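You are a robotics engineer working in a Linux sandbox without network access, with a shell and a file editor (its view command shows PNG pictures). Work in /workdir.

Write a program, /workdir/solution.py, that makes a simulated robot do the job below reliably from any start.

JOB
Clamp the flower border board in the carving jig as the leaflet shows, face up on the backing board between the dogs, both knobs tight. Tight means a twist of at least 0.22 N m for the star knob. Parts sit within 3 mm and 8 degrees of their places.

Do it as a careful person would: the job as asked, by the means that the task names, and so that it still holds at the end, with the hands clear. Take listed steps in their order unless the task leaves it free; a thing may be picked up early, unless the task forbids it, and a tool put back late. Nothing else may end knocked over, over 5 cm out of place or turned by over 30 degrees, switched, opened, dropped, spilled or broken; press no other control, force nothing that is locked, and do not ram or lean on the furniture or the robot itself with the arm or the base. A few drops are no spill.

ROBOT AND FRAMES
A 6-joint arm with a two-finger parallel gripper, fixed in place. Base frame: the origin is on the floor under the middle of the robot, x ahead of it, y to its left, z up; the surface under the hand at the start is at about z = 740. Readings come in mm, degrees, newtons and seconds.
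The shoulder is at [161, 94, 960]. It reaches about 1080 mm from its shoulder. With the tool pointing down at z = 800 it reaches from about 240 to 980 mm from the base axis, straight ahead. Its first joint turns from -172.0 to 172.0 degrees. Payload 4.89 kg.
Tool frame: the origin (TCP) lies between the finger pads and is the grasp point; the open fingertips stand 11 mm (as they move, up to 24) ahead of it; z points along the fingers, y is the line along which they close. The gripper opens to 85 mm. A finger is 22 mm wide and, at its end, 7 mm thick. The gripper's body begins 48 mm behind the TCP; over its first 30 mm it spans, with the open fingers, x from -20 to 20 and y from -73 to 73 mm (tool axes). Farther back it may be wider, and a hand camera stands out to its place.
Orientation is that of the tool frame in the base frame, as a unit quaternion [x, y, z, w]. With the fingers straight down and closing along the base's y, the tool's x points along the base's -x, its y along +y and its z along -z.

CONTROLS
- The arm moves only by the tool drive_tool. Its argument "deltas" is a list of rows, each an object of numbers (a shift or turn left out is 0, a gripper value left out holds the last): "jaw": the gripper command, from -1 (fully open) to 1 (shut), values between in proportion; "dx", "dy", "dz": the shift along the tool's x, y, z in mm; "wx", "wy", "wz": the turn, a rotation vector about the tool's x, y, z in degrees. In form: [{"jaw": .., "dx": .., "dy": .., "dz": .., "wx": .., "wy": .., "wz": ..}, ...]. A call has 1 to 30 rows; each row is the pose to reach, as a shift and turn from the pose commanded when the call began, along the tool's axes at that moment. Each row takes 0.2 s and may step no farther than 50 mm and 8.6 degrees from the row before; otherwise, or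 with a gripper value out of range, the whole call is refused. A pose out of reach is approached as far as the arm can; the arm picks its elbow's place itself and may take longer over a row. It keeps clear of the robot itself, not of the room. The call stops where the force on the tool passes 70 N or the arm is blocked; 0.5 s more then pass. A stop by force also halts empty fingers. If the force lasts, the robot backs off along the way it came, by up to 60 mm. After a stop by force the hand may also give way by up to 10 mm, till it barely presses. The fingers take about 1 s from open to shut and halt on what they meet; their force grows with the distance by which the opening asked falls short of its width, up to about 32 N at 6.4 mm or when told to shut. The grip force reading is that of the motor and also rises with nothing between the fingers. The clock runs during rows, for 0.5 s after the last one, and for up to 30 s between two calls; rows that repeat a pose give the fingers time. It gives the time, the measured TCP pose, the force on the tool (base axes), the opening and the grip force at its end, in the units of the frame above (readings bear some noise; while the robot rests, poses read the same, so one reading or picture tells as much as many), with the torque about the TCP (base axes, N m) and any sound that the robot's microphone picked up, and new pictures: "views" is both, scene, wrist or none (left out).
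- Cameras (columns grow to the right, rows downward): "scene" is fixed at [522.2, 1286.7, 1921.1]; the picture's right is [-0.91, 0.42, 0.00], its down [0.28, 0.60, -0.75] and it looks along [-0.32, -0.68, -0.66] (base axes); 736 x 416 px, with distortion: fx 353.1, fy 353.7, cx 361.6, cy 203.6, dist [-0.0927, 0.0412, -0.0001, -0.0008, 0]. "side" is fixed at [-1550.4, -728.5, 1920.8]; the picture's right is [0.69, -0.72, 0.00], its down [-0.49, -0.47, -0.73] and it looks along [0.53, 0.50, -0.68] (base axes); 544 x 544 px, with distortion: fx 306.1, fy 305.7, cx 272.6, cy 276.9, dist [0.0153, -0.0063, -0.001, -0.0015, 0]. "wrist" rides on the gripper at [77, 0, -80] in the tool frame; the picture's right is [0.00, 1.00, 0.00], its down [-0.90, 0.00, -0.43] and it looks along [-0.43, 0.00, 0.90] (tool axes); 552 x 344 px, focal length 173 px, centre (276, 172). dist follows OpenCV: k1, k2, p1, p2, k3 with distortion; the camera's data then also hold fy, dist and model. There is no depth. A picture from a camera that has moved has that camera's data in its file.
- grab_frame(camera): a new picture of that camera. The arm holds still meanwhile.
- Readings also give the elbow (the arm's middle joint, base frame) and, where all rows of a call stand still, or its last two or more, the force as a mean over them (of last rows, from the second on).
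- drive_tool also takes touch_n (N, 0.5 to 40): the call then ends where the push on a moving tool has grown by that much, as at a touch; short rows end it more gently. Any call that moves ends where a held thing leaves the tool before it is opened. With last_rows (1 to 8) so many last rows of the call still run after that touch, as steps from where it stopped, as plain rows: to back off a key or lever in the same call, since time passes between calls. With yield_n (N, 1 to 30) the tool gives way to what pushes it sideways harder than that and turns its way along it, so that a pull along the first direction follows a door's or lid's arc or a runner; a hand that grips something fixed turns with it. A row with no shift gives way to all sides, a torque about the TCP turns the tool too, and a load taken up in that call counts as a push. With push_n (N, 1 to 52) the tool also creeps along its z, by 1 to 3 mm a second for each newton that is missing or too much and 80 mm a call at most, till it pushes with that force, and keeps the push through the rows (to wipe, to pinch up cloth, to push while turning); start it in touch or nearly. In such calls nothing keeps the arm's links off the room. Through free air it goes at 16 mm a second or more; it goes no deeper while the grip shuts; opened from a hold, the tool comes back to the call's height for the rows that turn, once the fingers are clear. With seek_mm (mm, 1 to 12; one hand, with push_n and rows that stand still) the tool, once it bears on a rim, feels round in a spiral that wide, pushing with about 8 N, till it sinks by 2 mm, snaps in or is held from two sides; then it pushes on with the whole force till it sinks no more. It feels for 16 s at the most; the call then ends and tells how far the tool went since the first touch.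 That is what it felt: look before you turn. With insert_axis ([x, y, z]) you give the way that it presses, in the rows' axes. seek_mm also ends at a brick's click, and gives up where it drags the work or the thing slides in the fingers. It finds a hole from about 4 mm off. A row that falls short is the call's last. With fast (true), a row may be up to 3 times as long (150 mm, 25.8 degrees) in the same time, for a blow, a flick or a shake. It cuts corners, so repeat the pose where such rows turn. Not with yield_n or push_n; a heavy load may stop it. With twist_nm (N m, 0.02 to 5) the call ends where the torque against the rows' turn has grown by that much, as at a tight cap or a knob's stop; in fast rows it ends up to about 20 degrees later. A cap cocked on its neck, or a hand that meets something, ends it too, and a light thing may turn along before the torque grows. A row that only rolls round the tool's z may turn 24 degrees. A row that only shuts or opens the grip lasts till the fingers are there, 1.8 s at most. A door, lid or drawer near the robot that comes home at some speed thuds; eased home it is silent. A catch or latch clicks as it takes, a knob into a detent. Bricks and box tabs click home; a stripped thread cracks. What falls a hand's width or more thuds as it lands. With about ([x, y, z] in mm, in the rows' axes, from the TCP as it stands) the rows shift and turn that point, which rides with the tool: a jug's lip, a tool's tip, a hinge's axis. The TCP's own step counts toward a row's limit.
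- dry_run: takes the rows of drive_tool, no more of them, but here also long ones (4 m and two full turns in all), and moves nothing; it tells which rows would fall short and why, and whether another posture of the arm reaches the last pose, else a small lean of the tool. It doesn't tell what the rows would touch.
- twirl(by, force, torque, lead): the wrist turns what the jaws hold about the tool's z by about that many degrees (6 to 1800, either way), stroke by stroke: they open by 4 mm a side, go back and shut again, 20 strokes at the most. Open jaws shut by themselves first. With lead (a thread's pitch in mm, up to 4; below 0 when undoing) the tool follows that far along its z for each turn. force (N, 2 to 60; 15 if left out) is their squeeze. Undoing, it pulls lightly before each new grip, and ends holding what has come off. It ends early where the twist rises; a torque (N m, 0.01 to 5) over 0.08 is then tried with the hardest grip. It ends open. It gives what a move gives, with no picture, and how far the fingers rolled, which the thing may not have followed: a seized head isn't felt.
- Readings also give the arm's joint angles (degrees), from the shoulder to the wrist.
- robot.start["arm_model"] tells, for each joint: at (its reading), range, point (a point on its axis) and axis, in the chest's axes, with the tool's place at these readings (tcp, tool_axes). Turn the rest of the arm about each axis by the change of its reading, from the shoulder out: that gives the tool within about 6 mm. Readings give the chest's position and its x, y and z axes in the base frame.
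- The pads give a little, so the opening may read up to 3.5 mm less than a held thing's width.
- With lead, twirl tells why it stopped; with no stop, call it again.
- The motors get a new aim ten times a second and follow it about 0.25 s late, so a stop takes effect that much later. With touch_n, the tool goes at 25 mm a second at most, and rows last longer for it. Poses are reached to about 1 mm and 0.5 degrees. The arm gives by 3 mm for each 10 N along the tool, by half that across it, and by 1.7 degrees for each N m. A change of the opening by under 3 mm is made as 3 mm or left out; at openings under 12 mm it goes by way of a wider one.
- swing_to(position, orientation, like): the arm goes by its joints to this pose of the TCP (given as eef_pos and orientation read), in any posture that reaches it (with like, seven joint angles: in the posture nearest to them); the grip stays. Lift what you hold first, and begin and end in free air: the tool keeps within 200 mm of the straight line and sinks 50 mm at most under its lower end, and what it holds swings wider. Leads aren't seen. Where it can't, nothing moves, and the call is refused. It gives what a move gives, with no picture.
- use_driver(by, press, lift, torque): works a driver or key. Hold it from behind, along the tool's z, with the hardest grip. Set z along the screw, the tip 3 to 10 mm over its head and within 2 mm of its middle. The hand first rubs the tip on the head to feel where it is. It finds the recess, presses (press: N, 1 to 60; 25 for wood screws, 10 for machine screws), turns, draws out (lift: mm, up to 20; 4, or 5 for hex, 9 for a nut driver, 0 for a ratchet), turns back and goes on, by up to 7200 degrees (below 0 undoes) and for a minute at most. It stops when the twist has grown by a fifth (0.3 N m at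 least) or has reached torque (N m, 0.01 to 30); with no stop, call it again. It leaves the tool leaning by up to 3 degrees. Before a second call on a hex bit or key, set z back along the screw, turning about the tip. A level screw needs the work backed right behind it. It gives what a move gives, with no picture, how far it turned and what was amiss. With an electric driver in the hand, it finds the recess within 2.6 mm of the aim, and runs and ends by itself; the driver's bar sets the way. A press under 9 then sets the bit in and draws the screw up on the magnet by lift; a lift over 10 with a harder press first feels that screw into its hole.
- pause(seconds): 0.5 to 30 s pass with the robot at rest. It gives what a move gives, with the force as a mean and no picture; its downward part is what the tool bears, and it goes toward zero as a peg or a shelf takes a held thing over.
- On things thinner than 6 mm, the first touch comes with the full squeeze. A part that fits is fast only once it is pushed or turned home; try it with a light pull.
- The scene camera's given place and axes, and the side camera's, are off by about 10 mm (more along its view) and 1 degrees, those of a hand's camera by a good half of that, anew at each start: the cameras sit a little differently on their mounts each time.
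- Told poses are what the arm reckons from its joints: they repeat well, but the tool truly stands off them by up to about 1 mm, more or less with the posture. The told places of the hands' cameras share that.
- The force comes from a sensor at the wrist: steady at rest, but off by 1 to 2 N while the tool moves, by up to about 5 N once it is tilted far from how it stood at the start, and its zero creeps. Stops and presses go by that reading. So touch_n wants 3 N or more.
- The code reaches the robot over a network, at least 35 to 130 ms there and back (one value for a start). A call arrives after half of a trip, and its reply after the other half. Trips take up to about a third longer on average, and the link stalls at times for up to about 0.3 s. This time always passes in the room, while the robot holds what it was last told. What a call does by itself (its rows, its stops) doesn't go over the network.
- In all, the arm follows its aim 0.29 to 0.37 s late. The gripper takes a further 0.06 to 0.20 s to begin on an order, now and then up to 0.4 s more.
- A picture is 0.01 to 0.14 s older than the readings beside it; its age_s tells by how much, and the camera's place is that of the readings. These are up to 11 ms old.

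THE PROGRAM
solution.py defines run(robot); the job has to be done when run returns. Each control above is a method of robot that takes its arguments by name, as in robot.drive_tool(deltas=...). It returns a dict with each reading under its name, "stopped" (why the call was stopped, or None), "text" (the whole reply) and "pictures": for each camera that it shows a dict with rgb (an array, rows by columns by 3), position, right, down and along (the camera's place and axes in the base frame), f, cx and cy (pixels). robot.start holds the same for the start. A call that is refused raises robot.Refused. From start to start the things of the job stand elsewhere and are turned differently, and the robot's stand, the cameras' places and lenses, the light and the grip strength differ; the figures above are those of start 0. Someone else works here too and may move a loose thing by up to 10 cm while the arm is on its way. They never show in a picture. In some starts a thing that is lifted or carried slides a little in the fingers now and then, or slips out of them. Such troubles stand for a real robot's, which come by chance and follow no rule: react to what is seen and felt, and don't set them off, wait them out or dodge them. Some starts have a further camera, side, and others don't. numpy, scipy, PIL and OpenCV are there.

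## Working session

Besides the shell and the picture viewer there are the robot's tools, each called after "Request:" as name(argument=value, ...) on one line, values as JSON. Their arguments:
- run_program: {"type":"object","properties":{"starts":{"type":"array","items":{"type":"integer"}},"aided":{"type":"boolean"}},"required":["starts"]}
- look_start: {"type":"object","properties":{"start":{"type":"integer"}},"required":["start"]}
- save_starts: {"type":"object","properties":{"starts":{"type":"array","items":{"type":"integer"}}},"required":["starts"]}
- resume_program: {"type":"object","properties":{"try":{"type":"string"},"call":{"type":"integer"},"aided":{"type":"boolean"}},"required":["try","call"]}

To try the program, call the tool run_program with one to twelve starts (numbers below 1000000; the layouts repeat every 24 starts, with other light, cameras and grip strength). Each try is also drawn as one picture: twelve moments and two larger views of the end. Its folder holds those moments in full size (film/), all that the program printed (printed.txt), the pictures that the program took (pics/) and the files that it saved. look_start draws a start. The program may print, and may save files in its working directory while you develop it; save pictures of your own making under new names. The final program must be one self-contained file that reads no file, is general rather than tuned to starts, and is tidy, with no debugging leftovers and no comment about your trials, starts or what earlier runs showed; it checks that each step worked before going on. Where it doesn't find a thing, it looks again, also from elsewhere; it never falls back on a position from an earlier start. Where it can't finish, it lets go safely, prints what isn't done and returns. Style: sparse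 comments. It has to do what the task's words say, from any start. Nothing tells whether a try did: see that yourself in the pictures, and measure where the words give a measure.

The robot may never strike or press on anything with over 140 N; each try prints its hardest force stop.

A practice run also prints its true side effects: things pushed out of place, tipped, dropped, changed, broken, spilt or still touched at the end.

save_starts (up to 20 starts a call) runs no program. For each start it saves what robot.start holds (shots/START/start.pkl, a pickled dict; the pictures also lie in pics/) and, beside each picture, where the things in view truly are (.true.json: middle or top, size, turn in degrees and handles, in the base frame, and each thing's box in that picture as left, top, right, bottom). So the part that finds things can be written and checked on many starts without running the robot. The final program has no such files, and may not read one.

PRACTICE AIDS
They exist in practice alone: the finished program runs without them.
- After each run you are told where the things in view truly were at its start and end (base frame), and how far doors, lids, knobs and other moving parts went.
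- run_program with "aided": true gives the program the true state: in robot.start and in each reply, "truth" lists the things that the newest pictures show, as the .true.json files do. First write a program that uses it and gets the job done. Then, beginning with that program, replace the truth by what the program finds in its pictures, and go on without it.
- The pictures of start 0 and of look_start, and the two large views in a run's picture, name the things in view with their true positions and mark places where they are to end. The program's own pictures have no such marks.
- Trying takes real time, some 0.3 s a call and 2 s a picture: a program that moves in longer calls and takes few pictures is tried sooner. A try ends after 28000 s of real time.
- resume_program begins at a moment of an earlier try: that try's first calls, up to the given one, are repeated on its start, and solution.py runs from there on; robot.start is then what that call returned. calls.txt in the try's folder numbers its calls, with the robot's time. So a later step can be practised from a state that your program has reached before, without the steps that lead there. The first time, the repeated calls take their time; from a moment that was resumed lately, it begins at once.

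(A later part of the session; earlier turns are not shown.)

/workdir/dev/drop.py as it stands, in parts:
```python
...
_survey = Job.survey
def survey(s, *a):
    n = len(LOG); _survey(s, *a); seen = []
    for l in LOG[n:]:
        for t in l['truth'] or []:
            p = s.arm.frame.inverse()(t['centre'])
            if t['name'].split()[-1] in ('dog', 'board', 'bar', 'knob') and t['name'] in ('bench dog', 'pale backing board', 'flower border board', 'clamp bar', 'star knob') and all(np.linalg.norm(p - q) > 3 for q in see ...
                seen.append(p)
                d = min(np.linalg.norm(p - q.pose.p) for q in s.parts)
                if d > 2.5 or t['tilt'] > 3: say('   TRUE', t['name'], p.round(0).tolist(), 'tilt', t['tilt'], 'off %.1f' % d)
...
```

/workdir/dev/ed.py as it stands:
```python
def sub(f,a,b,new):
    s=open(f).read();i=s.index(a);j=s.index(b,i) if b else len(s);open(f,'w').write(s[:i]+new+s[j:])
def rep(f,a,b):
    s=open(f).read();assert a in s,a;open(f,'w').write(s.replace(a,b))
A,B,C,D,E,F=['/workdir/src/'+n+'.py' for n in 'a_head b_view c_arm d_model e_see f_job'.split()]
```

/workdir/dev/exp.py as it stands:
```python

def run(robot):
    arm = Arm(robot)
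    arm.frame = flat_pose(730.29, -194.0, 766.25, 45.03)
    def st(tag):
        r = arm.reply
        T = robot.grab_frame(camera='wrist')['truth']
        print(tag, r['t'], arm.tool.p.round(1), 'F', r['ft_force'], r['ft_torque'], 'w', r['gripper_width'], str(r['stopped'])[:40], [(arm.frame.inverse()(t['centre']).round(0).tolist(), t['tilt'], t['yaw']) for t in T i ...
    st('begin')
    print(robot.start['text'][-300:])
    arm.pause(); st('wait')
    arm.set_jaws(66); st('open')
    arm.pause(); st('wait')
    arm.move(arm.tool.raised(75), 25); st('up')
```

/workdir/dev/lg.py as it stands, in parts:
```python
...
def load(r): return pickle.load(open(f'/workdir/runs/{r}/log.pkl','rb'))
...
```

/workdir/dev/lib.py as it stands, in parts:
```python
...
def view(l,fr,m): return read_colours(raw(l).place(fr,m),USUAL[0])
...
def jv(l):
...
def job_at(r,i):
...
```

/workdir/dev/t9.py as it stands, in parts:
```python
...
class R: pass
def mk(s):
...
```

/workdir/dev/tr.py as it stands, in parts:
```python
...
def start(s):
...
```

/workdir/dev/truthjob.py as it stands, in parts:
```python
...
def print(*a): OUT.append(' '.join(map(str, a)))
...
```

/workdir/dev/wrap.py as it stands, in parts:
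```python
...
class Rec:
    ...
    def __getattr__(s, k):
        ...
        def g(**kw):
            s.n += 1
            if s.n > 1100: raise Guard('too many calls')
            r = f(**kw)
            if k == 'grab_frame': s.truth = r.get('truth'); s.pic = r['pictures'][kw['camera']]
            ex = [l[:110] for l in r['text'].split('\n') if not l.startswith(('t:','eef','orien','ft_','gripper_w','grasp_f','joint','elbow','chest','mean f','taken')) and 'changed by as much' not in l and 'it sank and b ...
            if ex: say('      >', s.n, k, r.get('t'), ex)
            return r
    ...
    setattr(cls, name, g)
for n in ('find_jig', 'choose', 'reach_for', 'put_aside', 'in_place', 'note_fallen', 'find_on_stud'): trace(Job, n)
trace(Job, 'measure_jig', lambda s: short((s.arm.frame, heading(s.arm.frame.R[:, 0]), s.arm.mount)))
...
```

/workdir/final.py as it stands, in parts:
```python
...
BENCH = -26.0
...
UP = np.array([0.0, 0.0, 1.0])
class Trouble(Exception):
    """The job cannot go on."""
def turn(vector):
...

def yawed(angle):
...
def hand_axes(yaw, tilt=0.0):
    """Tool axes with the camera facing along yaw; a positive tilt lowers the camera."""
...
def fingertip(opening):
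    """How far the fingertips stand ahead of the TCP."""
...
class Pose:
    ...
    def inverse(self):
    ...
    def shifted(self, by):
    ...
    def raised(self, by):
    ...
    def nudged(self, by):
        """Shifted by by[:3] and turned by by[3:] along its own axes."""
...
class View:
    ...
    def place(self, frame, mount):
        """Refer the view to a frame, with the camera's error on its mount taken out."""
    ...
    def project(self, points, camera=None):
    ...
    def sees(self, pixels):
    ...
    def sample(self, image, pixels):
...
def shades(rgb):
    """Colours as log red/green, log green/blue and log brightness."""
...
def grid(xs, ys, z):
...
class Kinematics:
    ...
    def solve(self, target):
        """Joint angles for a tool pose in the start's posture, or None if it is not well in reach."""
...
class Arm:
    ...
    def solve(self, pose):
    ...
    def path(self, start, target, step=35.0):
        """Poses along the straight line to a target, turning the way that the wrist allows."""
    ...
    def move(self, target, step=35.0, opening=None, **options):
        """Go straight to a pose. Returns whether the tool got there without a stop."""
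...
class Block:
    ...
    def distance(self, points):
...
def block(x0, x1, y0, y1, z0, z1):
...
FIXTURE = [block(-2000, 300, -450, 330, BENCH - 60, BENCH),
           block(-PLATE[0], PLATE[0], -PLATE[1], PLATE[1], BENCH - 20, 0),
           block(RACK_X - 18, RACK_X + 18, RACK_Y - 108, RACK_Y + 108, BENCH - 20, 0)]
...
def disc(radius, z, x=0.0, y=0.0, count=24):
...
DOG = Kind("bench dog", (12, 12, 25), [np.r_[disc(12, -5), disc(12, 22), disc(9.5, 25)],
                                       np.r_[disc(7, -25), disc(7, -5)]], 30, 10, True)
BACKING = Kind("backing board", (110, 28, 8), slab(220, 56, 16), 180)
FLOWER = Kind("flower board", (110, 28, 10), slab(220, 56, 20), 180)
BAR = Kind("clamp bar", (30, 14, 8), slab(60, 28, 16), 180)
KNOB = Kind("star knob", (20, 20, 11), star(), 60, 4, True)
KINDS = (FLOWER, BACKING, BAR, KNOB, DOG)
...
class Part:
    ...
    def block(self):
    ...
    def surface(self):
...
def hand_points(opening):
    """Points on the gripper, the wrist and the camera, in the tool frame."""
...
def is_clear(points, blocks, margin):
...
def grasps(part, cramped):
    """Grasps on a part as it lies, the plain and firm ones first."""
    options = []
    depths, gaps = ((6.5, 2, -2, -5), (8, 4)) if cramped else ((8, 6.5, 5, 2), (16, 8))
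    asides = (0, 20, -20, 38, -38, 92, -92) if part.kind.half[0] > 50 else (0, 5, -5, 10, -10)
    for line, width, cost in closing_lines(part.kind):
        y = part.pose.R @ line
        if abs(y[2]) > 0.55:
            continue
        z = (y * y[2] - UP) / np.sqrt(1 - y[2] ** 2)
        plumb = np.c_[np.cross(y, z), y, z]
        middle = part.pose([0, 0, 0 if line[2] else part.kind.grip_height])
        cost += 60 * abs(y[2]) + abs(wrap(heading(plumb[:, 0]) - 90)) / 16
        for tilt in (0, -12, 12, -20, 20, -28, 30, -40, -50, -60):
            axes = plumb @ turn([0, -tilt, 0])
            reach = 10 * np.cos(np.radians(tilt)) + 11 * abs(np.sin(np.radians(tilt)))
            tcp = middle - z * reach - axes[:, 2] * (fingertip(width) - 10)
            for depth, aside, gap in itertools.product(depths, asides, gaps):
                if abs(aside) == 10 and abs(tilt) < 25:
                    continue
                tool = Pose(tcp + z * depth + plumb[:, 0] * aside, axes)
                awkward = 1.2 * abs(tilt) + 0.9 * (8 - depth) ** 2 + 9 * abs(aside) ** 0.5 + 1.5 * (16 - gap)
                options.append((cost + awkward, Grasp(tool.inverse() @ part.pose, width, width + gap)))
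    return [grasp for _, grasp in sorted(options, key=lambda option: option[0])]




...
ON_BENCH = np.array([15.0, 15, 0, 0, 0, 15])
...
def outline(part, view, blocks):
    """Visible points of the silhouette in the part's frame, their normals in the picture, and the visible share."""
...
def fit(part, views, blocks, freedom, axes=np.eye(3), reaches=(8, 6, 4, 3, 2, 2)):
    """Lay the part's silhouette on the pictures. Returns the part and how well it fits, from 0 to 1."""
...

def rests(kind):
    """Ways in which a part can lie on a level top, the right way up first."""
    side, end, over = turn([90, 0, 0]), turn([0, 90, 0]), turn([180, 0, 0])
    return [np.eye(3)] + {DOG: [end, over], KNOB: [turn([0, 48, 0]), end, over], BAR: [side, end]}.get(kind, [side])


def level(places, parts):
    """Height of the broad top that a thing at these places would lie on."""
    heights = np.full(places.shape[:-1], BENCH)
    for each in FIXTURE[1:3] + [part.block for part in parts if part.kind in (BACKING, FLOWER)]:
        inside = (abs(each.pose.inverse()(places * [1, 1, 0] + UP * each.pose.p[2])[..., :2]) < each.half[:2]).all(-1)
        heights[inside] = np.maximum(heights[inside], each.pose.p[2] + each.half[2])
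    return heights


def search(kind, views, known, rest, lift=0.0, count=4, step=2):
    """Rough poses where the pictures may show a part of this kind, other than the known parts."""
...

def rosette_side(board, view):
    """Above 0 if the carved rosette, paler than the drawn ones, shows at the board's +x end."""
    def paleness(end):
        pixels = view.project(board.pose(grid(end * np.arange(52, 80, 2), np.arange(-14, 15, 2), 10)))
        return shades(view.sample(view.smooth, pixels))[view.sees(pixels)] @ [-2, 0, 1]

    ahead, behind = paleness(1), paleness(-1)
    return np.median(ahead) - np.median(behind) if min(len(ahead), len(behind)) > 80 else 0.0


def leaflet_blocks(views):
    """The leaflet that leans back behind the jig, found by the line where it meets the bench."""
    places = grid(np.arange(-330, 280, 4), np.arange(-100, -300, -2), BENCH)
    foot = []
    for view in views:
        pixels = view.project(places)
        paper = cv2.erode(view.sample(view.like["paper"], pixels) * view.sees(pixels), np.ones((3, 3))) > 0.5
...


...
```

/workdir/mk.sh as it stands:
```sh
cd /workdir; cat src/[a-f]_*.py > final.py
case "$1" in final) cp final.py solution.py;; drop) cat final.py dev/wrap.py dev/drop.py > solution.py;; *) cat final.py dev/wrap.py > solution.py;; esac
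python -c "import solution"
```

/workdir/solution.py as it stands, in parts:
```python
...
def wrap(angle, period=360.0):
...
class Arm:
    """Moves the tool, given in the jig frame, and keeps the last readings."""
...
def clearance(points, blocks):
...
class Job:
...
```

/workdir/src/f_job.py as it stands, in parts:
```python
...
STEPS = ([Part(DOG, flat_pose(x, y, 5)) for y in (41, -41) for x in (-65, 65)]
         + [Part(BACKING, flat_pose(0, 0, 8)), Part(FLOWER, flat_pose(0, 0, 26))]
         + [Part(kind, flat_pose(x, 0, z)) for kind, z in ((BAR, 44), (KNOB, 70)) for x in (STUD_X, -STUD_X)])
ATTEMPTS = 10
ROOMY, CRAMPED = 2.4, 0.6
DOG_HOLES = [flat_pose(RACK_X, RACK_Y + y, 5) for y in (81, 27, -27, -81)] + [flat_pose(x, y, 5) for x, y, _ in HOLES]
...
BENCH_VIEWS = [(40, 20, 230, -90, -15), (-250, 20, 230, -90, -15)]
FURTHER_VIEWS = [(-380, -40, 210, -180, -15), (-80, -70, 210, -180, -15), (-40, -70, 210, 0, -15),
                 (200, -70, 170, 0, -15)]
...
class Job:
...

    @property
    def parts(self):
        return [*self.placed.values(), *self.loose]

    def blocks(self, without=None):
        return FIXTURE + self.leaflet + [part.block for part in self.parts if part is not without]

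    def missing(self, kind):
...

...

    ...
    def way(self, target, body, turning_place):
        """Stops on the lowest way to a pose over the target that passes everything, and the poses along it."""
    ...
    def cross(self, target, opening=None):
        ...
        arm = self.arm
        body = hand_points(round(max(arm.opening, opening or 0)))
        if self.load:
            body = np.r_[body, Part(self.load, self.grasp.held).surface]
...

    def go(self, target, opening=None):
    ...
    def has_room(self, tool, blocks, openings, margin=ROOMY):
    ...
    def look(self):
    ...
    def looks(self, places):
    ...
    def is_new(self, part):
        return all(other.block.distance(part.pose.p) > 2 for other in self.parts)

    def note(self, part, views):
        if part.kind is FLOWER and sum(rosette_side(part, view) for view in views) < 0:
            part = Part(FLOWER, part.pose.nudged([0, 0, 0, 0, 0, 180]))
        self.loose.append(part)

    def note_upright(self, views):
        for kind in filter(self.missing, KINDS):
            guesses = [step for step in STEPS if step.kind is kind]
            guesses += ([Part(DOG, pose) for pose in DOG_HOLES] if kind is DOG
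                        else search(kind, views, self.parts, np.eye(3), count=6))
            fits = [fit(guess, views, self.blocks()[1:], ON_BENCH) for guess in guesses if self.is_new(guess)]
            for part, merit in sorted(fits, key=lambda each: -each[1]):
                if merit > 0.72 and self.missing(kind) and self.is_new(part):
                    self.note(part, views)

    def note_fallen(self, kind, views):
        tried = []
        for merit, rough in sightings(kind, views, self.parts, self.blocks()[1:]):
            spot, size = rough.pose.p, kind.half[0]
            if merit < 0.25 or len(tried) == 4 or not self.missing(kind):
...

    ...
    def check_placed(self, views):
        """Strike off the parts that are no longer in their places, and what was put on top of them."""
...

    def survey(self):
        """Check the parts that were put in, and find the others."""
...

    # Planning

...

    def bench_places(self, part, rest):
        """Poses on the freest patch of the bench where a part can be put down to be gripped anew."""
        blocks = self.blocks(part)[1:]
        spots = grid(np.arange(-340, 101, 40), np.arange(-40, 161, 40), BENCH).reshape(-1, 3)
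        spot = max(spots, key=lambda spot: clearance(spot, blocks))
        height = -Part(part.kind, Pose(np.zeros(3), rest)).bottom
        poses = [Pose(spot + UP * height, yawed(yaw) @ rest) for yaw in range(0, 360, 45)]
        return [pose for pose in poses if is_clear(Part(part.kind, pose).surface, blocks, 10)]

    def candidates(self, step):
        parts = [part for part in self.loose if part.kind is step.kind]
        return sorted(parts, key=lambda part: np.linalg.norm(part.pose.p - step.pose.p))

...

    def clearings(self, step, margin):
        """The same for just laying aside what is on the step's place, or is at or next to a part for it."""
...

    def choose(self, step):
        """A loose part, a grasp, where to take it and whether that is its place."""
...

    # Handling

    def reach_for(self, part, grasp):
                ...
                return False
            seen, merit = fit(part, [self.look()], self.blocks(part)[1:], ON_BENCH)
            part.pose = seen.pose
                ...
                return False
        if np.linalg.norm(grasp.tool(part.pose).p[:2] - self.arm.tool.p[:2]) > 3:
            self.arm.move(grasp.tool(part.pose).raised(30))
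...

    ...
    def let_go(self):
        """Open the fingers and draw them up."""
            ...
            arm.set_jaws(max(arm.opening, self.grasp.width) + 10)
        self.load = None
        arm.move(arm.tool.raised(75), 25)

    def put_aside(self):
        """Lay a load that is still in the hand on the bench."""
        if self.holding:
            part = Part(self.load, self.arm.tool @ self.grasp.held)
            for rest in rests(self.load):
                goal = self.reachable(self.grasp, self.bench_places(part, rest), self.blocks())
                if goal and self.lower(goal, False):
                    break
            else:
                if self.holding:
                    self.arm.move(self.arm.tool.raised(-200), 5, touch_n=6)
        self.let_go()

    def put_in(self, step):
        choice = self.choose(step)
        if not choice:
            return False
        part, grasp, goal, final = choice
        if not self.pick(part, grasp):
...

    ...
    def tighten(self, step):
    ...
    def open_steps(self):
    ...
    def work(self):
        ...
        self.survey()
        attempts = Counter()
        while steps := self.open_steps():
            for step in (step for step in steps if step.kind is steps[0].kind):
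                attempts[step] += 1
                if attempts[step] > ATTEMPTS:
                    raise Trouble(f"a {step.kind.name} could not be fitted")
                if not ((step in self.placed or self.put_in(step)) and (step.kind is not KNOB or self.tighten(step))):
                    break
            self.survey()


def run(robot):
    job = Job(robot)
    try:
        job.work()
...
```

```bash
cd /workdir && cp -r src src_bak2 && cat > /tmp/e.py <<'E'
import sys;sys.path.insert(0,'dev')
from ed import *
sub(E,'def rests(kind):','def level(','''def rests(kind):
    """Ways in which a part can lie or lean on a level top, the right way up first."""
    side, end, over = turn([90, 0, 0]), turn([0, 90, 0]), turn([180, 0, 0])
    others = {DOG: [end, over], KNOB: [turn([0, 48, 0]), end, over], BAR: [side, end]}
    return [np.eye(3)] + others.get(kind, [turn([59, 0, 0]), turn([-59, 0, 0]), turn([28, 0, 0]), side])


''')
sub(E,'def rosette_side(','def leaflet_blocks','''def rosette_side(board, view):
    """Above 0 if the carved rosette, paler than the drawn ones, shows at the +x end of the board's +z face."""
    def paleness(end):
        pixels = view.project(board.pose(grid(end * np.arange(52, 80, 2), np.arange(-14, 15, 2), 10)))
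        return shades(view.sample(view.smooth, pixels))[view.sees(pixels)] @ [-2, 0, 1]

    ahead, behind = paleness(1), paleness(-1)
    shows = min(len(ahead), len(behind)) > 80 and board.pose.inverse()(view.camera.p)[2] > 40
    return np.median(ahead) - np.median(behind) if shows else 0.0


''')
rep(D,'''    @property
    def bottom(self):
        return self.points[:, 2].min()
''','''    @property
    def bottom(self):
        return self.points[:, 2].min()

    def turned(self, x, y, z):
        return Part(self.kind, self.pose.nudged([0, 0, 0, x, y, z]))
''')
sub(F,'    def note(self, part','    def note_fallen','''    def note(self, part, views):
        if part.kind is FLOWER:
            ways = [part.turned(*spin) for spin in np.r_[np.zeros((1, 3)), 180 * np.eye(3)]]
            part = max((way for way in ways if way.pose.R[2, 2] > -0.3),
                       key=lambda way: sum(rosette_side(way, view) for view in views))
        self.loose.append(part)

    def note_upright(self, views):
        for kind in filter(self.missing, KINDS):
            blocks, guesses = self.blocks()[1:], [step for step in STEPS if step.kind is kind]
            guesses += ([Part(DOG, pose) for pose in DOG_HOLES] if kind is DOG
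                        else search(kind, views, self.parts, np.eye(3), count=6))
            fits = [fit(guess, views, blocks, ON_BENCH) for guess in guesses if self.is_new(guess)]
            for part, merit in sorted(fits, key=lambda each: -each[1]):
                if merit > 0.72 and self.missing(kind) and self.is_new(part):
                    if kind is not KNOB or fit(part.turned(180, 0, 0), views, blocks, ON_BENCH)[1] < merit + 0.02:
                        self.note(part, views)

''')
sub(F,'    def survey(self):','    # Planning','''    def survey(self, after_mishap=False):
        """Check the parts that were put in, and find the others."""
        views = self.looks(BENCH_VIEWS)
        self.leaflet = leaflet_blocks(views) or self.leaflet
        self.loose = []
        self.check_placed(views)
        if not after_mishap:
            self.note_upright(views)
        if any(map(self.missing, KINDS)):
            views += self.looks(FURTHER_VIEWS)
            self.note_upright(views)
            for kind in filter(self.missing, KINDS):
                self.note_fallen(kind, views)

''')
sub(F,'    def choose(self, step):','    # Handling','''    def choose(self, step, margins):
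        """A loose part, a grasp, where to take it and whether that is its place."""
        for errands, margin in itertools.product((self.fittings, self.clearings), margins):
            for part, goals, final in errands(step, margin):
                plan = self.plan(part, goals, part, margin)
                if plan:
                    return part, *plan, final
        return None

''')
sub(F,'            seen, merit = fit(part, [self.look()], self.blocks(part)[1:], ON_BENCH)','        if np.linalg.norm(grasp.tool(part.pose).p[:2]','''            view, blocks = self.look(), self.blocks(part)
            seen, merit = fit(part, [view], blocks[1:], ON_BENCH)
            if merit > 0.6:
                part.pose = seen.pose
            gone = merit < 0.45 and outline(part, view, blocks[1:])[2] > 0.35
            if gone or not self.has_room(grasp.tool(part.pose), blocks, [grasp.opening], CRAMPED - 1):
                return False
''')
rep(F,'''        self.load = None
        arm.move(arm.tool.raised(75), 25)
''','''        self.load = None
        if arm.tool.R[2, 2] > -0.95:
            arm.move(arm.tool.nudged([0, 0, -12, 0, 0, 0]))
        arm.move(arm.tool.raised(75), 25)

    def drag(self, part):
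        """Draw a part that the fingers cannot get round into the open, with their tips on its top."""
        arm, blocks, points = self.arm, self.blocks(part), part.surface
        near = [each for each in blocks if each.distance(points).min() < 30 and each.distance(part.pose.p - 99 * UP) > 0]
        shift = max(disc(30, 0), key=lambda shift: sum(min(each.distance(points + shift).min(), 30) for each in near))
        top = part.pose.p + UP * (points[:, 2].max() - part.pose.p[2] + fingertip(0))
        for yaw in (-90, 0, 180, 90):
            tool = Pose(top, hand_axes(yaw))
            if all(self.has_room(pose, blocks, [0]) for pose in (tool, tool.shifted(shift))):
                if self.go(tool.raised(15), 0) and not arm.move(tool.raised(-12), 5, touch_n=8):
                    arm.move(arm.tool.shifted(shift - 2 * UP), 5)
                self.let_go()
                return
''')
sub(F,'    def put_in(self, step):','        part, grasp, goal, final = choice','''    def put_in(self, step, margins):
        choice = self.choose(step, margins)
        if not choice:
            for part in self.candidates(step)[:1]:
                self.drag(part)
            return False
''')
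sub(F,'        attempts = Counter()','def run(','''        attempts = Counter()
        while steps := self.open_steps():
            for step in (step for step in steps if step.kind is steps[0].kind):
                attempts[step] += 1
                if attempts[step] > ATTEMPTS:
                    raise Trouble(f"a {step.kind.name} could not be fitted")
                margins = (ROOMY,) if attempts[step] % 2 else (ROOMY, CRAMPED)
                done = (step in self.placed or self.put_in(step, margins)) and (step.kind is not KNOB or self.tighten(step))
                if not done:
                    break
            self.survey(after_mishap=not done)


''')
E
python /tmp/e.py; sh mk.sh; cat dev/t9.py | head -40; cat dev/exp.py | head -30
```

```text
from lib import *
from tr import start
class R: pass
def mk(s):
    d,T,o,yaw=start(s);r=R();r.start=d;j=Job(r);fr=j.arm.frame=flat_pose(*o,yaw)
    j.loose=[Part(KN[t['name']],fr.inverse()@flat_pose(*t['centre'],t['yaw']+180*('flower' in t['name']))) for t in T if t['name'] in KN]
    for t in T:
        P=fr.inverse()@flat_pose(*t['centre'],t['yaw'])
        if 'leaf' in t['name'] and P.p[0]>-300:
            y=yawed(heading(P.R[:,0])+180);pose=Pose(P.p+y@[0,96,-132],y@turn([35,0,0]));j.leaflet=[Block(pose.nudged([0,-80,165,0,0,0]),(220,80,165))]
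    return j
def tl(p): return round(np.degrees(np.arcsin(p.R[2,0])))
def desc(c):
    if c is None: return 'NONE'
    p,g,goal,fin=c;return f"{p.kind.name.split()[0][:2]}{'' if fin else '*'}{tl(g.tool(p.pose))}/{tl(g.tool(goal))}"+(f"x{g.held.p[0]:.0f}" if abs(g.held.p[0])>3 and tl(g.tool(p.pose))==0 else '')+('n' if g.opening-g.width<10 else '')+('w' if g.width in(40,60) else '')
if __name__=='__main__':
  for s in range(24):
    j=mk(s);out=[];t=time.process_time()
    for st in STEPS:
        c=j.choose(st);out.append(desc(c))
        if c: j.loose.remove(c[0]);j.placed[st]=Part(st.kind,c[2])
    print(s,len(j.leaflet),' '.join(out),'%.1f'%(time.process_time()-t))

def run(robot):
    arm = Arm(robot)
    arm.frame = flat_pose(730.29, -194.0, 766.25, 45.03)
    def st(tag):
        r = arm.reply
        T = robot.grab_frame(camera='wrist')['truth']
        print(tag, r['t'], arm.tool.p.round(1), 'F', r['ft_force'], r['ft_torque'], 'w', r['gripper_width'], str(r['stopped'])[:40], [(arm.frame.inverse()(t['centre']).round(0).tolist(), t['tilt'], t['yaw']) for t in T if t['name'] in ('bench dog', 'pale backing board')])
    st('begin')
    print(robot.start['text'][-300:])
    arm.pause(); st('wait')
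    arm.set_jaws(66); st('open')
    arm.pause(); st('wait')
    arm.move(arm.tool.raised(75), 25); st('up')
```

```bash
cd /workdir && cat > /tmp/e.py <<'E'
import sys;sys.path.insert(0,'dev')
from ed import *
sub(F,'        near = [each for each in blocks if','        top = part.pose.p','''        shift = max(disc(30, 0), key=lambda by: sum(min(clearance(points + by, [each]), 25) for each in blocks[1:]))
''')
rep('dev/wrap.py',"'note_fallen', 'find_on_stud')","'note_fallen', 'find_on_stud', 'drag')")
E
python /tmp/e.py
cat > dev/res.py <<'E'
# usage: python dev/res.py RUN CALL  -> solution.py resuming the job loop at that call (tightening stubbed)
import sys,os;sys.path.insert(0,'/workdir/dev')
from lib import *
r,n=sys.argv[1],int(sys.argv[2]);L=load(r);l=[x for x in L if x['n']>n][0]
s=int(r.split('start')[1])%24
st=pickle.load(open(f'/workdir/runs/{r}/start.pkl','rb')) if os.path.exists(f'/workdir/runs/{r}/start.pkl') else pickle.load(open(f'/workdir/shots/{s}/start.pkl','rb'))
tl=lambda x:np.asarray(x).tolist()
extra={k:(st[k] if k!='arm_model' else {a:tl(b) for a,b in st[k].items()}) for k in ('arm_model','chest position','chest axes')}
placed=[(min(range(len(STEPS)),key=lambda i:(STEPS[i].kind.name!=k)*1e3+np.linalg.norm(STEPS[i].pose.p-p)),tl(p),tl(R)) for k,p,R,pl in l['known'] if pl]
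os.system('cd /workdir; sh mk.sh drop')
open('/workdir/solution.py','a').write(f'''
DROP = dict.fromkeys(DROP, 0)
Arm.drive = _drive
_ainit = Arm.__init__
def ainit(s, robot):
    robot.start = dict(robot.start, **{extra!r}); _ainit(s, robot)
Arm.__init__ = ainit
def fj(s):
    s.arm.frame = Pose(np.array({tl(l['frame'][0])}), np.array({tl(l['frame'][1])})); s.arm.mount = np.array({tl(l['mount'])}); s.bench = np.array({tl(l['bench'])})
    for i, p, R in {placed!r}:
        s.placed[STEPS[i]] = Part(STEPS[i].kind, Pose(np.array(p), np.array(R)))
        if STEPS[i].kind is KNOB: s.tight.add(STEPS[i])
Job.find_jig = fj
Job.measure_jig = lambda s: None
''')
print(len(placed),'placed')
E
sed -i 's/c=j.choose(st)/c=j.choose(st,(ROOMY,))/' dev/t9.py; python dev/t9.py | grep -c -v 'NONE\|\*'; python dev/res.py 020_start5 132; sed -n 129,134p runs/020_start5/calls.txt
```

```text
24
4 placed
129 226.9 s drive_tool
130 228.9 s drive_tool
131 230.8 s drive_tool
132 232.3 s drive_tool
133 233.7 s drive_tool
134 237.4 s drive_tool
```

Request:
resume_program(try="020_start5", call=132, aided=true)

```text
start 5: the program ran to its end; ended at 345 s after 46 calls; force stops 0; side effects: none; picture: runs/021_start5/film.png
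truly, at the start (base frame, mm): pale backing board middle [692.0, 8.0, 748.0], turned -129.0 degrees; flower border board middle [511.0, -202.0, 750.0], turned -141.0 degrees; bench dog middle [835.0, 11.0, 771.0], turned 45.0 degrees; bench dog middle [873.0, -28.0, 771.0], turned 45.0 degrees; bench dog middle [911.0, -66.0, 771.0], turned 45.0 degrees; bench dog middle [950.0, -104.0, 771.0], turned 45.0 degrees; clamp bar middle [692.0, -534.0, 748.0], turned 61.0 degrees; clamp bar middle [460.0, -385.0, 748.0], turned 118.0 degrees; star knob middle [685.0, -400.0, 751.0], turned 15.0 degrees; star knob middle [607.0, -385.0, 751.0], turned 22.0 degrees
truly, at the end (base frame, mm): pale backing board middle [704.0, -127.0, 791.0], turned -135.0 degrees; flower border board middle [511.0, -202.0, 750.0], turned -141.0 degrees; bench dog middle [748.0, -119.0, 771.0], turned 45.0 degrees; bench dog middle [656.0, -211.0, 771.0], turned 46.0 degrees; bench dog middle [714.0, -268.0, 771.0], turned 46.0 degrees; bench dog middle [806.0, -177.0, 771.0], turned 45.0 degrees; clamp bar middle [692.0, -534.0, 748.0], turned 61.0 degrees; clamp bar middle [460.0, -385.0, 748.0], turned 118.0 degrees; star knob middle [685.0, -400.0, 751.0], turned 15.0 degrees; star knob middle [607.0, -385.0, 751.0], turned 22.0 degrees; carving jig leaflet middle [969.0, -420.0, 873.0], turned -145.0 degrees
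CRASH un(Rec(robot))
         ~~~~^^^^^^^^^^^^
  File "solution.py", line 1327, in run
    job.work()
    ~~~~~~~~^^
  File "solution.py", line 1321, in work
    self.survey(after_mishap=not done)
    ~~~~~~~~~~~^^^^^^^^^^^^^^^^^^^^^^^
TypeError: survey() got an unexpected keyword argument 'after_mishap'
```

```bash
cd /workdir && sed -i 's/^def survey(s, \*a):/def survey(s, *a, **k):/; s/_survey(s, \*a)/_survey(s, *a, **k)/' dev/drop.py && python dev/res.py 020_start5 132 && cut -c1-260 runs/021_start5/out.txt | grep -v ' fit ' | head -20
```

```text
4 placed
5 t240 L2 in_place (bench dog[65.0, -41.0, 5.0]y0t0 .. 2.60) = bench dog[64.4, -40.4, 5.0]y0t0  
5 t240 L2 in_place (bench dog[-65.0, -41.0, 5.0]y0t0 .. 2.60) = bench dog[-64.4, -40.3, 5.0]y0t0  
11 t252 L5 in_place (bench dog[65.0, 41.0, 5.0]y0t0 .. 2.60) = None  
17 t264 L8 in_place (bench dog[-65.0, 41.0, 5.0]y0t0 .. 2.60) = None  
33 t308 L15 note_fallen (backing board ..) = None  cpu19
46 t345 L21 note_fallen (bench dog ..) = None  cpu7
46 t345 L21 survey () = None (flower board[-161.0, 149.9, -16.0]y-6t0 clamp bar[-267.9, -213.0, -18.0]y16t0 clamp bar[-327.4, 57.1, -18.0]y73t0 star knob[-222.6, -47.8, -15.0]y37t0 star knob[-178.7, -113.7, -15.0]y29t0 backing board[27.8, 66.6, 24.8]y-0t44 ben
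   TRUE pale backing board [29.0, 66.0, 25.0] tilt 44 off 1.3
   TRUE bench dog [66.0, 40.0, 5.0] tilt 0 off 50.2
   TRUE bench dog [-64.0, 41.0, 5.0] tilt 0 off 81.7
46 t345 L21 choose (bench dog[-65.0, 41.0, 5.0]y0t0 (2.40)) = None  
46 t345 L21 drag (bench dog[-109.3, -247.8, 2.3]y-1t12) = None  
46 t345 L21 put_in (bench dog[-65.0, 41.0, 5.0]y0t0 (2.40)) = False  
Traceback (most recent call last):
  File "solution.py", line 1401, in run
    try: _run(Rec(robot))
         ~~~~^^^^^^^^^^^^
  File "solution.py", line 1327, in run
    job.work()
    ~~~~~~~~^^
```

```bash
cd /workdir && cat > /tmp/e.py <<'E'
import sys;sys.path.insert(0,'dev')
from ed import *
rep(D,'if abs(y[2]) > 0.55:','if abs(y[2]) > 0.73:')
sub(F,'    def clearings(self','    def choose(','''    def hindrances(self, step):
        """Loose parts that lie on the step's place, or at or next to a part for it."""
        wanted = [part.block for part in [step] + self.candidates(step)]
        parts = [part for part in self.loose if not is_clear(part.surface, wanted, 15)]
        return sorted(parts, key=lambda part: (is_clear(part.surface, wanted[:1], 15), -part.pose.p[2]))

    def clearings(self, step, margin):
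        for part in self.hindrances(step):
            for rest in rests(part.kind):
                yield part, self.bench_places(part, rest), False

''')
rep(F,'for part in self.candidates(step)[:1]:','for part in self.hindrances(step)[:1]:')
rep(F,'return all(other.block.distance(part.pose.p) > 2 for other in self.parts)','return is_clear(part.pose.p, self.leaflet + [other.block for other in self.parts], 2)')
E
python /tmp/e.py; cat > /tmp/a.py <<'E'
import sys;sys.path.insert(0,'dev')
from lib import *
L=load('021_start5');lf=leaflet_blocks([jv(x) for x in L[:2]]);print(clearance(np.array([-109.3,-247.8,2.3]),lf),clearance(np.array([-110.4,-249.3,12.6]),lf))
E
python /tmp/a.py; python dev/res.py 020_start5 132
```

```text
-11.6921884840406 -7.150880801487432
4 placed
```

Request:
resume_program(try="020_start5", call=132, aided=true)

```text
start 5: the program ran to its end; ended at 961 s after 306 calls; force stops 1, the hardest at 376 N; side effects: jg backing on the floor; picture: runs/022_start5/film.png
truly, at the start (base frame, mm): pale backing board middle [692.0, 8.0, 748.0], turned -129.0 degrees; flower border board middle [511.0, -202.0, 750.0], turned -141.0 degrees; bench dog middle [835.0, 11.0, 771.0], turned 45.0 degrees; bench dog middle [873.0, -28.0, 771.0], turned 45.0 degrees; bench dog middle [911.0, -66.0, 771.0], turned 45.0 degrees; bench dog middle [950.0, -104.0, 771.0], turned 45.0 degrees; clamp bar middle [692.0, -534.0, 748.0], turned 61.0 degrees; clamp bar middle [460.0, -385.0, 748.0], turned 118.0 degrees; star knob middle [685.0, -400.0, 751.0], turned 15.0 degrees; star knob middle [607.0, -385.0, 751.0], turned 22.0 degrees
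truly, at the end (base frame, mm): pale backing board middle [281.0, 694.0, 8.0], turned -93.0 degrees; flower border board middle [511.0, -202.0, 750.0], turned -141.0 degrees; bench dog middle [748.0, -119.0, 771.0], turned 43.0 degrees; bench dog middle [656.0, -211.0, 771.0], turned 45.0 degrees; bench dog middle [714.0, -268.0, 771.0], turned 46.0 degrees; bench dog middle [806.0, -177.0, 771.0], turned 45.0 degrees; clamp bar middle [692.0, -534.0, 748.0], turned 61.0 degrees; clamp bar middle [460.0, -385.0, 748.0], turned 118.0 degrees; star knob middle [685.0, -400.0, 751.0], turned 15.0 degrees; star knob middle [607.0, -385.0, 751.0], turned 22.0 degrees; carving jig leaflet middle [969.0, -420.0, 873.0], turned -145.0 degrees
Stopped: a backing board could not be fitted. Not done: backing board, flower board, clamp bar, clamp bar, star knob, star knob.
```

```bash
cd /workdir && cut -c1-250 runs/022_start5/out.txt | grep -v ' fit \|in_place' | sed -n '1,40p' | sed 's/bench dog/dog/g;s/backing board/back/g;s/flower board[^ ]* [^ ]* [^ ]*//;s/clamp bar\[[^]]*\][^ ]*//g;s/star knob\[[^]]*\][^ ]*//g'
```

```text
33 t307 L15 note_fallen (back ..) = None  cpu19
33 t307 L15 note_fallen (dog ..) = None  
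33 t307 L15 survey () = None (     back[27.8, 66.5, 24.7]
   TRUE pale back [29.0, 66.0, 25.0] tilt 44 off 1.3
   TRUE dog [66.0, 40.0, 5.0] tilt 0 off 50.1
   TRUE dog [-64.0, 41.0, 5.0] tilt 0 off 81.7
33 t307 L15 choose (dog[-65.0, 41.0, 5.0]y0t0 (2.40)) = None  
      > 35 drive_tool 322.4 ['stops so far: 1, the hardest at 376 N', 'stopped in row 7: the force on the tool passed its limit at 376 N (the readings are from after the stop); the ']
      > 36 drive_tool 324.8 ['heard: thud, thud', 'stops so far: 1, the hardest at 376 N']
      > 37 drive_tool 326.3 ['stops so far: 1, the hardest at 376 N']
37 t326 L15 drag (back[27.8, 66.5, 24.7]y-0t44) = None  
37 t326 L15 put_in (dog[-65.0, 41.0, 5.0]y0t0 (2.40)) = False  
      > 38 drive_tool 328.0 ['stops so far: 1, the hardest at 376 N']
      > 39 drive_tool 329.4 ['stops so far: 1, the hardest at 376 N']
      > 41 drive_tool 332.2 ['stops so far: 1, the hardest at 376 N']
      > 43 drive_tool 336.0 ['stops so far: 1, the hardest at 376 N']
      > 45 drive_tool 338.8 ['stops so far: 1, the hardest at 376 N']
      > 47 drive_tool 344.3 ['stops so far: 1, the hardest at 376 N']
      > 48 drive_tool 345.8 ['stops so far: 1, the hardest at 376 N']
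      > 50 drive_tool 348.3 ['stops so far: 1, the hardest at 376 N']
      > 52 drive_tool 361.5 ['stops so far: 1, the hardest at 376 N']
      > 54 drive_tool 364.8 ['stops so far: 1, the hardest at 376 N']
      > 56 drive_tool 370.3 ['stops so far: 1, the hardest at 376 N']
57 t370 L24 note_fallen (back ..) = None  cpu12
57 t370 L24 survey () = None (     dog[-65.1, 40.8, 5.0]y0t0
   TRUE pale back [312.0, 945.0, -758.0] tilt 0 off 1186.1
57 t370 L24 choose (dog[-65.0, 41.0, 5.0]y0t0 (2.40 0.60)) = (dog[-65.1, 40.8, 5.0]y0t0 G[0.0, 0.0, 25.6]w24/40 P[-65.0, 41.0, 5.0] True)  
      > 58 drive_tool 376.5 ['stops so far: 1, the hardest at 376 N']
      > 59 drive_tool 379.6 ['stops so far: 1, the hardest at 376 N']
      > 61 drive_tool 381.1 ['stops so far: 1, the hardest at 376 N']
      > 63 drive_tool 383.5 ['stops so far: 1, the hardest at 376 N']
63 t384 L26 reach_for (dog[-65.1, 40.8, 5.0]y0t0 G[0.0, 0.0, 25.6]w24/40) = True  
      > 64 drive_tool 384.9 ['stops so far: 1, the hardest at 376 N']
      > 65 drive_tool 386.6 ['stops so far: 1, the hardest at 376 N']
65 t387 L26 pick (dog[-65.1, 40.8, 5.0]y0t0 G[0.0, 0.0, 25.6]w24/40) = True w24.0 tilt-0 
      > 66 drive_tool 387.7 ['stops so far: 1, the hardest at 376 N']
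      > 67 drive_tool 388.9 ['stops so far: 1, the hardest at 376 N']
68 t389 L27 check_grip () = None G[-0.3, 0.0, 26.2]w24/40 
      > 69 drive_tool 391.8 ['stops so far: 1, the hardest at 376 N']
69 t392 L27 lower (P[-65.0, 41.0, 5.0] True 2) = True w24.0 atP[-64.5, 40.9, 4.9] tilt0 
```

```bash
cd /workdir && cat > /tmp/e.py <<'E'
import sys;sys.path.insert(0,'dev')
from ed import *
rep(F,'''        body = hand_points(round(max(arm.opening, opening or 0)))
''','''        openings = np.linspace(arm.opening, arm.opening if opening is None else opening, 4)
        body = np.concatenate([hand_points(each) for each in set(openings.round())])
''')
rep('dev/wrap.py',"'mean f','taken'","'mean f','taken','stops so far'")
E
python /tmp/e.py; cat > /tmp/a.py <<'E'
import sys;sys.path.insert(0,'dev')
from lib import *
j,L=job_at('022_start5',14)
j.leaflet=leaflet_blocks([jv(x) for x in L[:2]])
b=Part(BACKING,Pose(np.array([27.8,66.5,24.7]),turn([-44,0,0])));j.loose.append(b)
print([(p.kind.name,p.pose.p) for p in j.parts])
st=STEPS[0];print(j.hindrances(st))
bl=j.blocks(b);print(clearance(b.surface+8*UP,bl[len(FIXTURE):]))
for r in rests(BACKING):
    pl=j.bench_places(b,r);print(len(pl),pl[0].p if pl else 0,j.plan(b,pl,b,ROOMY))
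for g in grasps(b,False)[:2000:40]:
    t=g.tool(b.pose);print(g.width,g.held.p,t.R[:,2],clearance(t(hand_points(g.opening)),[b.block]).__round__(1),round(clearance(t(hand_points(g.opening)),bl),1),j.arm.solve(t) is not None)
E
python /tmp/a.py | head -40
```

```text
[('bench dog', array([-65., -41.,   5.])), ('bench dog', array([ 65., -41.,   5.])), ('flower board', array([-160.96,  149.83,  -16.  ])), ('clamp bar', array([-268.11, -213.08,  -18.  ])), ('clamp bar', array([-327.43,   57.07,  -18.  ])), ('star knob', array([-222.54,  -47.82,  -15.  ])), ('star knob', array([-178.39, -113.55,  -15.  ])), ('backing board', array([27.8, 66.5, 24.7]))]
[Part(kind=Kind(name='backing board', half=(110, 28, 8), pieces=[array([[-110.,  -28.,   -8.],
       [-110.,  -28.,    8.],
       [-110.,   28.,   -8.],
       [-110.,   28.,    8.],
       [ 110.,  -28.,   -8.],
       [ 110.,  -28.,    8.],
       [ 110.,   28.,   -8.],
       [ 110.,   28.,    8.]])], period=180, grip_height=0.0, round=False), pose=Pose(p=array([27.8, 66.5, 24.7]), R=array([[ 1.  , -0.  ,  0.  ],
       [ 0.  ,  0.72,  0.69],
       [-0.  , -0.69,  0.72]])))]
30.701196916200765
0 0 None
0 0 None
0 0 None
0 0 None
0 0 None
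56 [ 0.   -0.   11.54] [ 0.   -0.69 -0.72] 8.0 4.1 True
56 [-2.79  0.   17.21] [-0.34 -0.65 -0.68] 8.0 6.0 True
56 [-2.79  0.   17.21] [-0.34 -0.65 -0.68] 4.0 1.7 True
56 [-20.     0.    13.04] [ 0.   -0.69 -0.72] 4.0 0.8 True
16 [-1.16  0.   19.42] [-0.21  0.7  -0.68] 8.0 1.3 True
56 [-17.03  -0.    21.23] [ 0.34 -0.65 -0.68] 8.0 4.0 True
56 [-6.26  0.   17.  ] [-0.64 -0.53 -0.55] 4.0 1.5 True
56 [-36.01   0.    22.89] [-0.21 -0.68 -0.7 ] 8.0 5.1 True
16 [-2.81  0.   19.27] [-0.47  0.64 -0.61] 8.0 0.8 False
56 [-35.7   -0.    24.36] [-0.21 -0.68 -0.7 ] 8.0 6.1 True
56 [-33.43   0.    28.8 ] [ 0.34 -0.65 -0.68] 8.0 5.0 True
56 [-16.     0.    24.05] [ 0.34 -0.65 -0.68] 4.0 1.7 True
16 [-2.81  0.   19.27] [-0.47  0.64 -0.61] 4.0 1.9 False
16 [ 3.08  0.   19.31] [ 0.5   0.62 -0.6 ] 4.0 -2.4 True
16 [ 3.83  0.   20.61] [ 0.5   0.62 -0.6 ] 4.0 -3.5 True
16 [-20.41   0.    13.8 ] [-0.21  0.7  -0.68] 8.0 2.9 True
16 [-20.72   0.    15.26] [-0.21  0.7  -0.68] 8.0 3.9 True
56 [-19.65   0.     1.84] [-0.64 -0.53 -0.55] 4.0 -0.6 True
56 [-20.61   0.     2.99] [ 0.64 -0.53 -0.55] 4.0 0.5 True
16 [-21.03  -0.    16.73] [ 0.21  0.7  -0.68] 8.0 3.6 True
16 [-16.52   0.    27.07] [ 0.34  0.68 -0.65] 8.0 -0.3 True
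56 [-88.52  -0.    35.58] [-0.21 -0.68 -0.7 ] 8.0 6.1 True
16 [-38.02   0.    10.05] [-0.21  0.7  -0.68] 8.0 2.9 True
```

```bash
cd /workdir && cat > /tmp/e.py <<'E'
import sys;sys.path.insert(0,'dev')
from ed import *
sub(F,'    def bench_places(','    def candidates(','''    def bench_places(self, part, rest):
        """Poses on the freest patches of the bench where a part can be put down to be gripped anew."""
        blocks, poses = self.blocks(part)[1:], []
        for yaw in range(0, 360, 45):
            shape = Part(part.kind, Pose(np.zeros(3), yawed(yaw) @ rest))
            spots = grid(np.arange(-340, 141, 40), np.arange(-40, 161, 40), BENCH - shape.bottom).reshape(-1, 1, 3)
            room = np.min([each.distance(spots + shape.surface[::5]).min(1) for each in blocks], 0)
            if room.max() > 20:
                poses.append(shape.pose.shifted(spots[room.argmax(), 0]))
        return poses

''')
E
python /tmp/e.py; sed -i 's/^for g in grasps.*/for g in []:/; s/;print(j.hindrances(st))//' /tmp/a.py; time python /tmp/a.py | cut -c1-150 | grep -v '^ '; python dev/res.py 020_start5 132
```

```text
[('bench dog', array([-65., -41.,   5.])), ('bench dog', array([ 65., -41.,   5.])), ('flower board', array([-160.96,  149.83,  -16.  ])), ('clamp bar
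30.701196916200765
2 [100. 160. -18.] (Grasp(held=Pose(p=array([ 0.  , -0.  , 17.54]), R=array([[-1.,  0.,  0.],
6 [140.   160.     2.12] None
6 [140.   160.     2.12] (Grasp(held=Pose(p=array([ 0.  ,  0.  , 15.97]), R=array([[-1.,  0.,  0.],
4 [100.   160.    -5.79] None
6 [140. 160.   2.] None
4 placed
real	0m6.527s
user	0m6.654s
sys	0m0.076s
```

Request:
resume_program(try="020_start5", call=132, aided=true)

```text
start 5: the program ran to its end; ended at 1186 s after 473 calls; force stops 1, the hardest at 70 N; side effects: jg dog1 on the floor; picture: runs/023_start5/film.png
truly, at the start (base frame, mm): pale backing board middle [692.0, 8.0, 748.0], turned -129.0 degrees; flower border board middle [511.0, -202.0, 750.0], turned -141.0 degrees; bench dog middle [835.0, 11.0, 771.0], turned 45.0 degrees; bench dog middle [873.0, -28.0, 771.0], turned 45.0 degrees; bench dog middle [911.0, -66.0, 771.0], turned 45.0 degrees; bench dog middle [950.0, -104.0, 771.0], turned 45.0 degrees; clamp bar middle [692.0, -534.0, 748.0], turned 61.0 degrees; clamp bar middle [460.0, -385.0, 748.0], turned 118.0 degrees; star knob middle [685.0, -400.0, 751.0], turned 15.0 degrees; star knob middle [607.0, -385.0, 751.0], turned 22.0 degrees
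truly, at the end (base frame, mm): pale backing board middle [687.0, -10.0, 748.0], turned -135.0 degrees; flower border board middle [511.0, -202.0, 750.0], turned -141.0 degrees; bench dog middle [567.0, 392.0, 12.0], turned 114.0 degrees; bench dog middle [656.0, -210.0, 771.0], turned -15.0 degrees; bench dog middle [714.0, -269.0, 771.0], turned 54.0 degrees; bench dog middle [806.0, -177.0, 771.0], turned -11.0 degrees; clamp bar middle [692.0, -534.0, 748.0], turned 61.0 degrees; clamp bar middle [460.0, -385.0, 748.0], turned 118.0 degrees; star knob middle [685.0, -400.0, 751.0], turned 15.0 degrees; star knob middle [607.0, -385.0, 751.0], turned 22.0 degrees; carving jig leaflet middle [969.0, -420.0, 873.0], turned -145.0 degrees
Stopped: a bench dog could not be fitted. Not done: bench dog, backing board, flower board, clamp bar, clamp bar, star knob, star knob.
```

```bash
cd /workdir && cut -c1-330 runs/023_start5/out.txt | grep -v ' fit \|in_place\|put_in\|check_grip' | sed -n '5,42p' | sed 's/bench dog/dog/g;s/backing board/back/g;s/flower board[^ ]* [^ ]* [^ ]*//;s/clamp bar\[[^]]*\][^ ]*//g;s/star knob\[[^]]*\][^ ]*//g' | cut -c1-200
```

```text
   TRUE dog [66.0, 40.0, 5.0] tilt 0 off 50.1
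   TRUE dog [-64.0, 41.0, 5.0] tilt 0 off 81.7
40 t329 L18 choose (dog[-65.0, 41.0, 5.0]y0t0 (2.40)) = (back[27.9, 66.6, 24.6]y-1t44 G[-0.0, 0.0, 17.5]w56/72 P[100.0, 160.0, -18.0] False)  
46 t343 L20 reach_for (back[27.9, 66.6, 24.6]y-1t44 G[-0.0, 0.0, 17.5]w56/72) = True  
48 t347 L20 pick (back[27.9, 66.6, 24.6]y-1t44 G[-0.0, 0.0, 17.5]w56/72) = True w56.0 tilt-0 
51 t352 L21 lower (P[100.0, 160.0, -18.0] False 2) = True w56.0 atP[99.9, 159.7, -18.5] tilt-0 
67 t380 L27 survey () = None ( back[98.9, 160.6, -18.0]y0t0     dog[-65.0, 41.3, 5.0]y0t0 dog[64.4, 40.9, 5.0]y0t0) cpu4
67 t380 L27 choose (dog[-65.0, 41.0, 5.0]y0t0 (2.40 0.60)) = (dog[-65.0, 41.3, 5.0]y0t0 G[0.0, 0.0, 25.6]w24/40 P[-65.0, 41.0, 5.0] True)  
72 t390 L29 reach_for (dog[-65.0, 41.3, 5.0]y0t0 G[0.0, 0.0, 25.6]w24/40) = True  
74 t394 L29 pick (dog[-65.0, 41.3, 5.0]y0t0 G[0.0, 0.0, 25.6]w24/40) = True w24.0 tilt0 
      > 79 drive_tool 407.8 ['the tool went since the first touch: [-1.1, 0.9, 0.2]']
79 t408 L30 lower (P[-65.0, 41.0, 5.0] True 2) = True w24.0 atP[-64.6, 42.0, 5.1] tilt-1 
82 t411 L31 choose (dog[65.0, 41.0, 5.0]y0t0 (2.40)) = (dog[64.4, 40.9, 5.0]y0t0 G[0.0, 0.0, 25.6]w24/40 P[65.0, 41.0, 5.0] True)  
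88 t418 L33 reach_for (dog[64.4, 40.9, 5.0]y0t0 G[0.0, 0.0, 25.6]w24/40) = True  
90 t421 L33 pick (dog[64.4, 40.9, 5.0]y0t0 G[0.0, 0.0, 25.6]w24/40) = True w24.0 tilt-0 
94 t426 L34 lower (P[65.0, 41.0, 5.0] True 2) = True w24.0 atP[65.4, 40.8, 4.7] tilt-0 
102 t435 L37 survey () = None ( back[99.3, 161.1, -18.0]y0t0     
102 t435 L37 choose (back[0.0, 0.0, 8.0]y0t0 (2.40)) = (back[99.3, 161.1, -18.0]y0t0 G[0.0, 0.0, 14.5]w56/72 P[0.0, 0.0, 8.0] True)  
107 t444 L39 reach_for (back[99.3, 161.1, -18.0]y0t0 G[0.0, 0.0, 14.5]w56/72) = True  
109 t448 L39 pick (back[99.3, 161.1, -18.0]y0t0 G[0.0, 0.0, 14.5]w56/72) = True w56.0 tilt0 
113 t457 L40 lower (P[0.0, 0.0, 8.0] True 2) = True w56.0 atP[0.2, 0.7, 7.3] tilt-0 
150 t530 L56 note_fallen (dog ..) = None  cpu5
150 t530 L56 survey () = None ( back[1.9, 1.3, 8.0]y0t0     dog[58.9, 42.0, 18.4]y1t16) cpu9
   TRUE dog [60.0, 42.0, 20.0] tilt 18 off 1.8
150 t530 L56 choose (dog[65.0, 41.0, 5.0]y0t0 (2.40 0.60)) = (dog[58.9, 42.0, 18.4]y1t16 G[-2.8, 0.0, 25.2]w24/40 P[60.0, 160.0, -1.0] False)  
156 t542 L58 reach_for (dog[58.9, 42.0, 18.4]y1t16 G[-2.8, 0.0, 25.2]w24/40) = True  
158 t545 L58 pick (dog[58.9, 42.0, 18.4]y1t16 G[-2.8, 0.0, 25.2]w24/40) = True w24.0 tilt-0 
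162 t551 L59 lower (P[60.0, 160.0, -1.0] False 2) = True w24.0 atP[60.0, 160.5, -2.4] tilt16 
185 t599 L68 note_fallen (dog ..) = None  cpu6
185 t599 L68 survey () = None ( back[1.9, 1.1, 8.0]y0t0     dog[59.5, 160.7, -1.0]y0t0) cpu10
185 t599 L68 choose (dog[65.0, 41.0, 5.0]y0t0 (2.40)) = (dog[59.5, 160.7, -1.0]y0t0 G[0.0, 0.0, 25.6]w24/40 P[60.0, 160.0, -1.0] False)  cpu7
191 t617 L70 reach_for (dog[59.5, 160.7, -1.0]y0t0 G[0.0, 0.0, 25.6]w24/40) = True  
193 t620 L70 pick (dog[59.5, 160.7, -1.0]y0t0 G[0.0, 0.0, 25.6]w24/40) = True w24.0 tilt-0 
197 t625 L71 lower (P[60.0, 160.0, -1.0] False 2) = True w23.7 atP[60.1, 159.6, -1.2] tilt-0 
219 t670 L80 note_fallen (dog ..) = None  cpu5
219 t670 L80 survey () = None ( back[1.9, 1.1, 8.0]y0t0     dog[59.6, 159.7, -1.0]y0t0) cpu9
219 t670 L80 choose (dog[65.0, 41.0, 5.0]y0t0 (2.40 0.60)) = (dog[59.6, 159.7, -1.0]y0t0 G[-5.0, 0.0, 25.6]w24/40 P[65.0, 41.0, 5.0] True)  
225 t682 L82 reach_for (dog[59.6, 159.7, -1.0]y0t0 G[-5.0, 0.0, 25.6]w24/40) = True  
```

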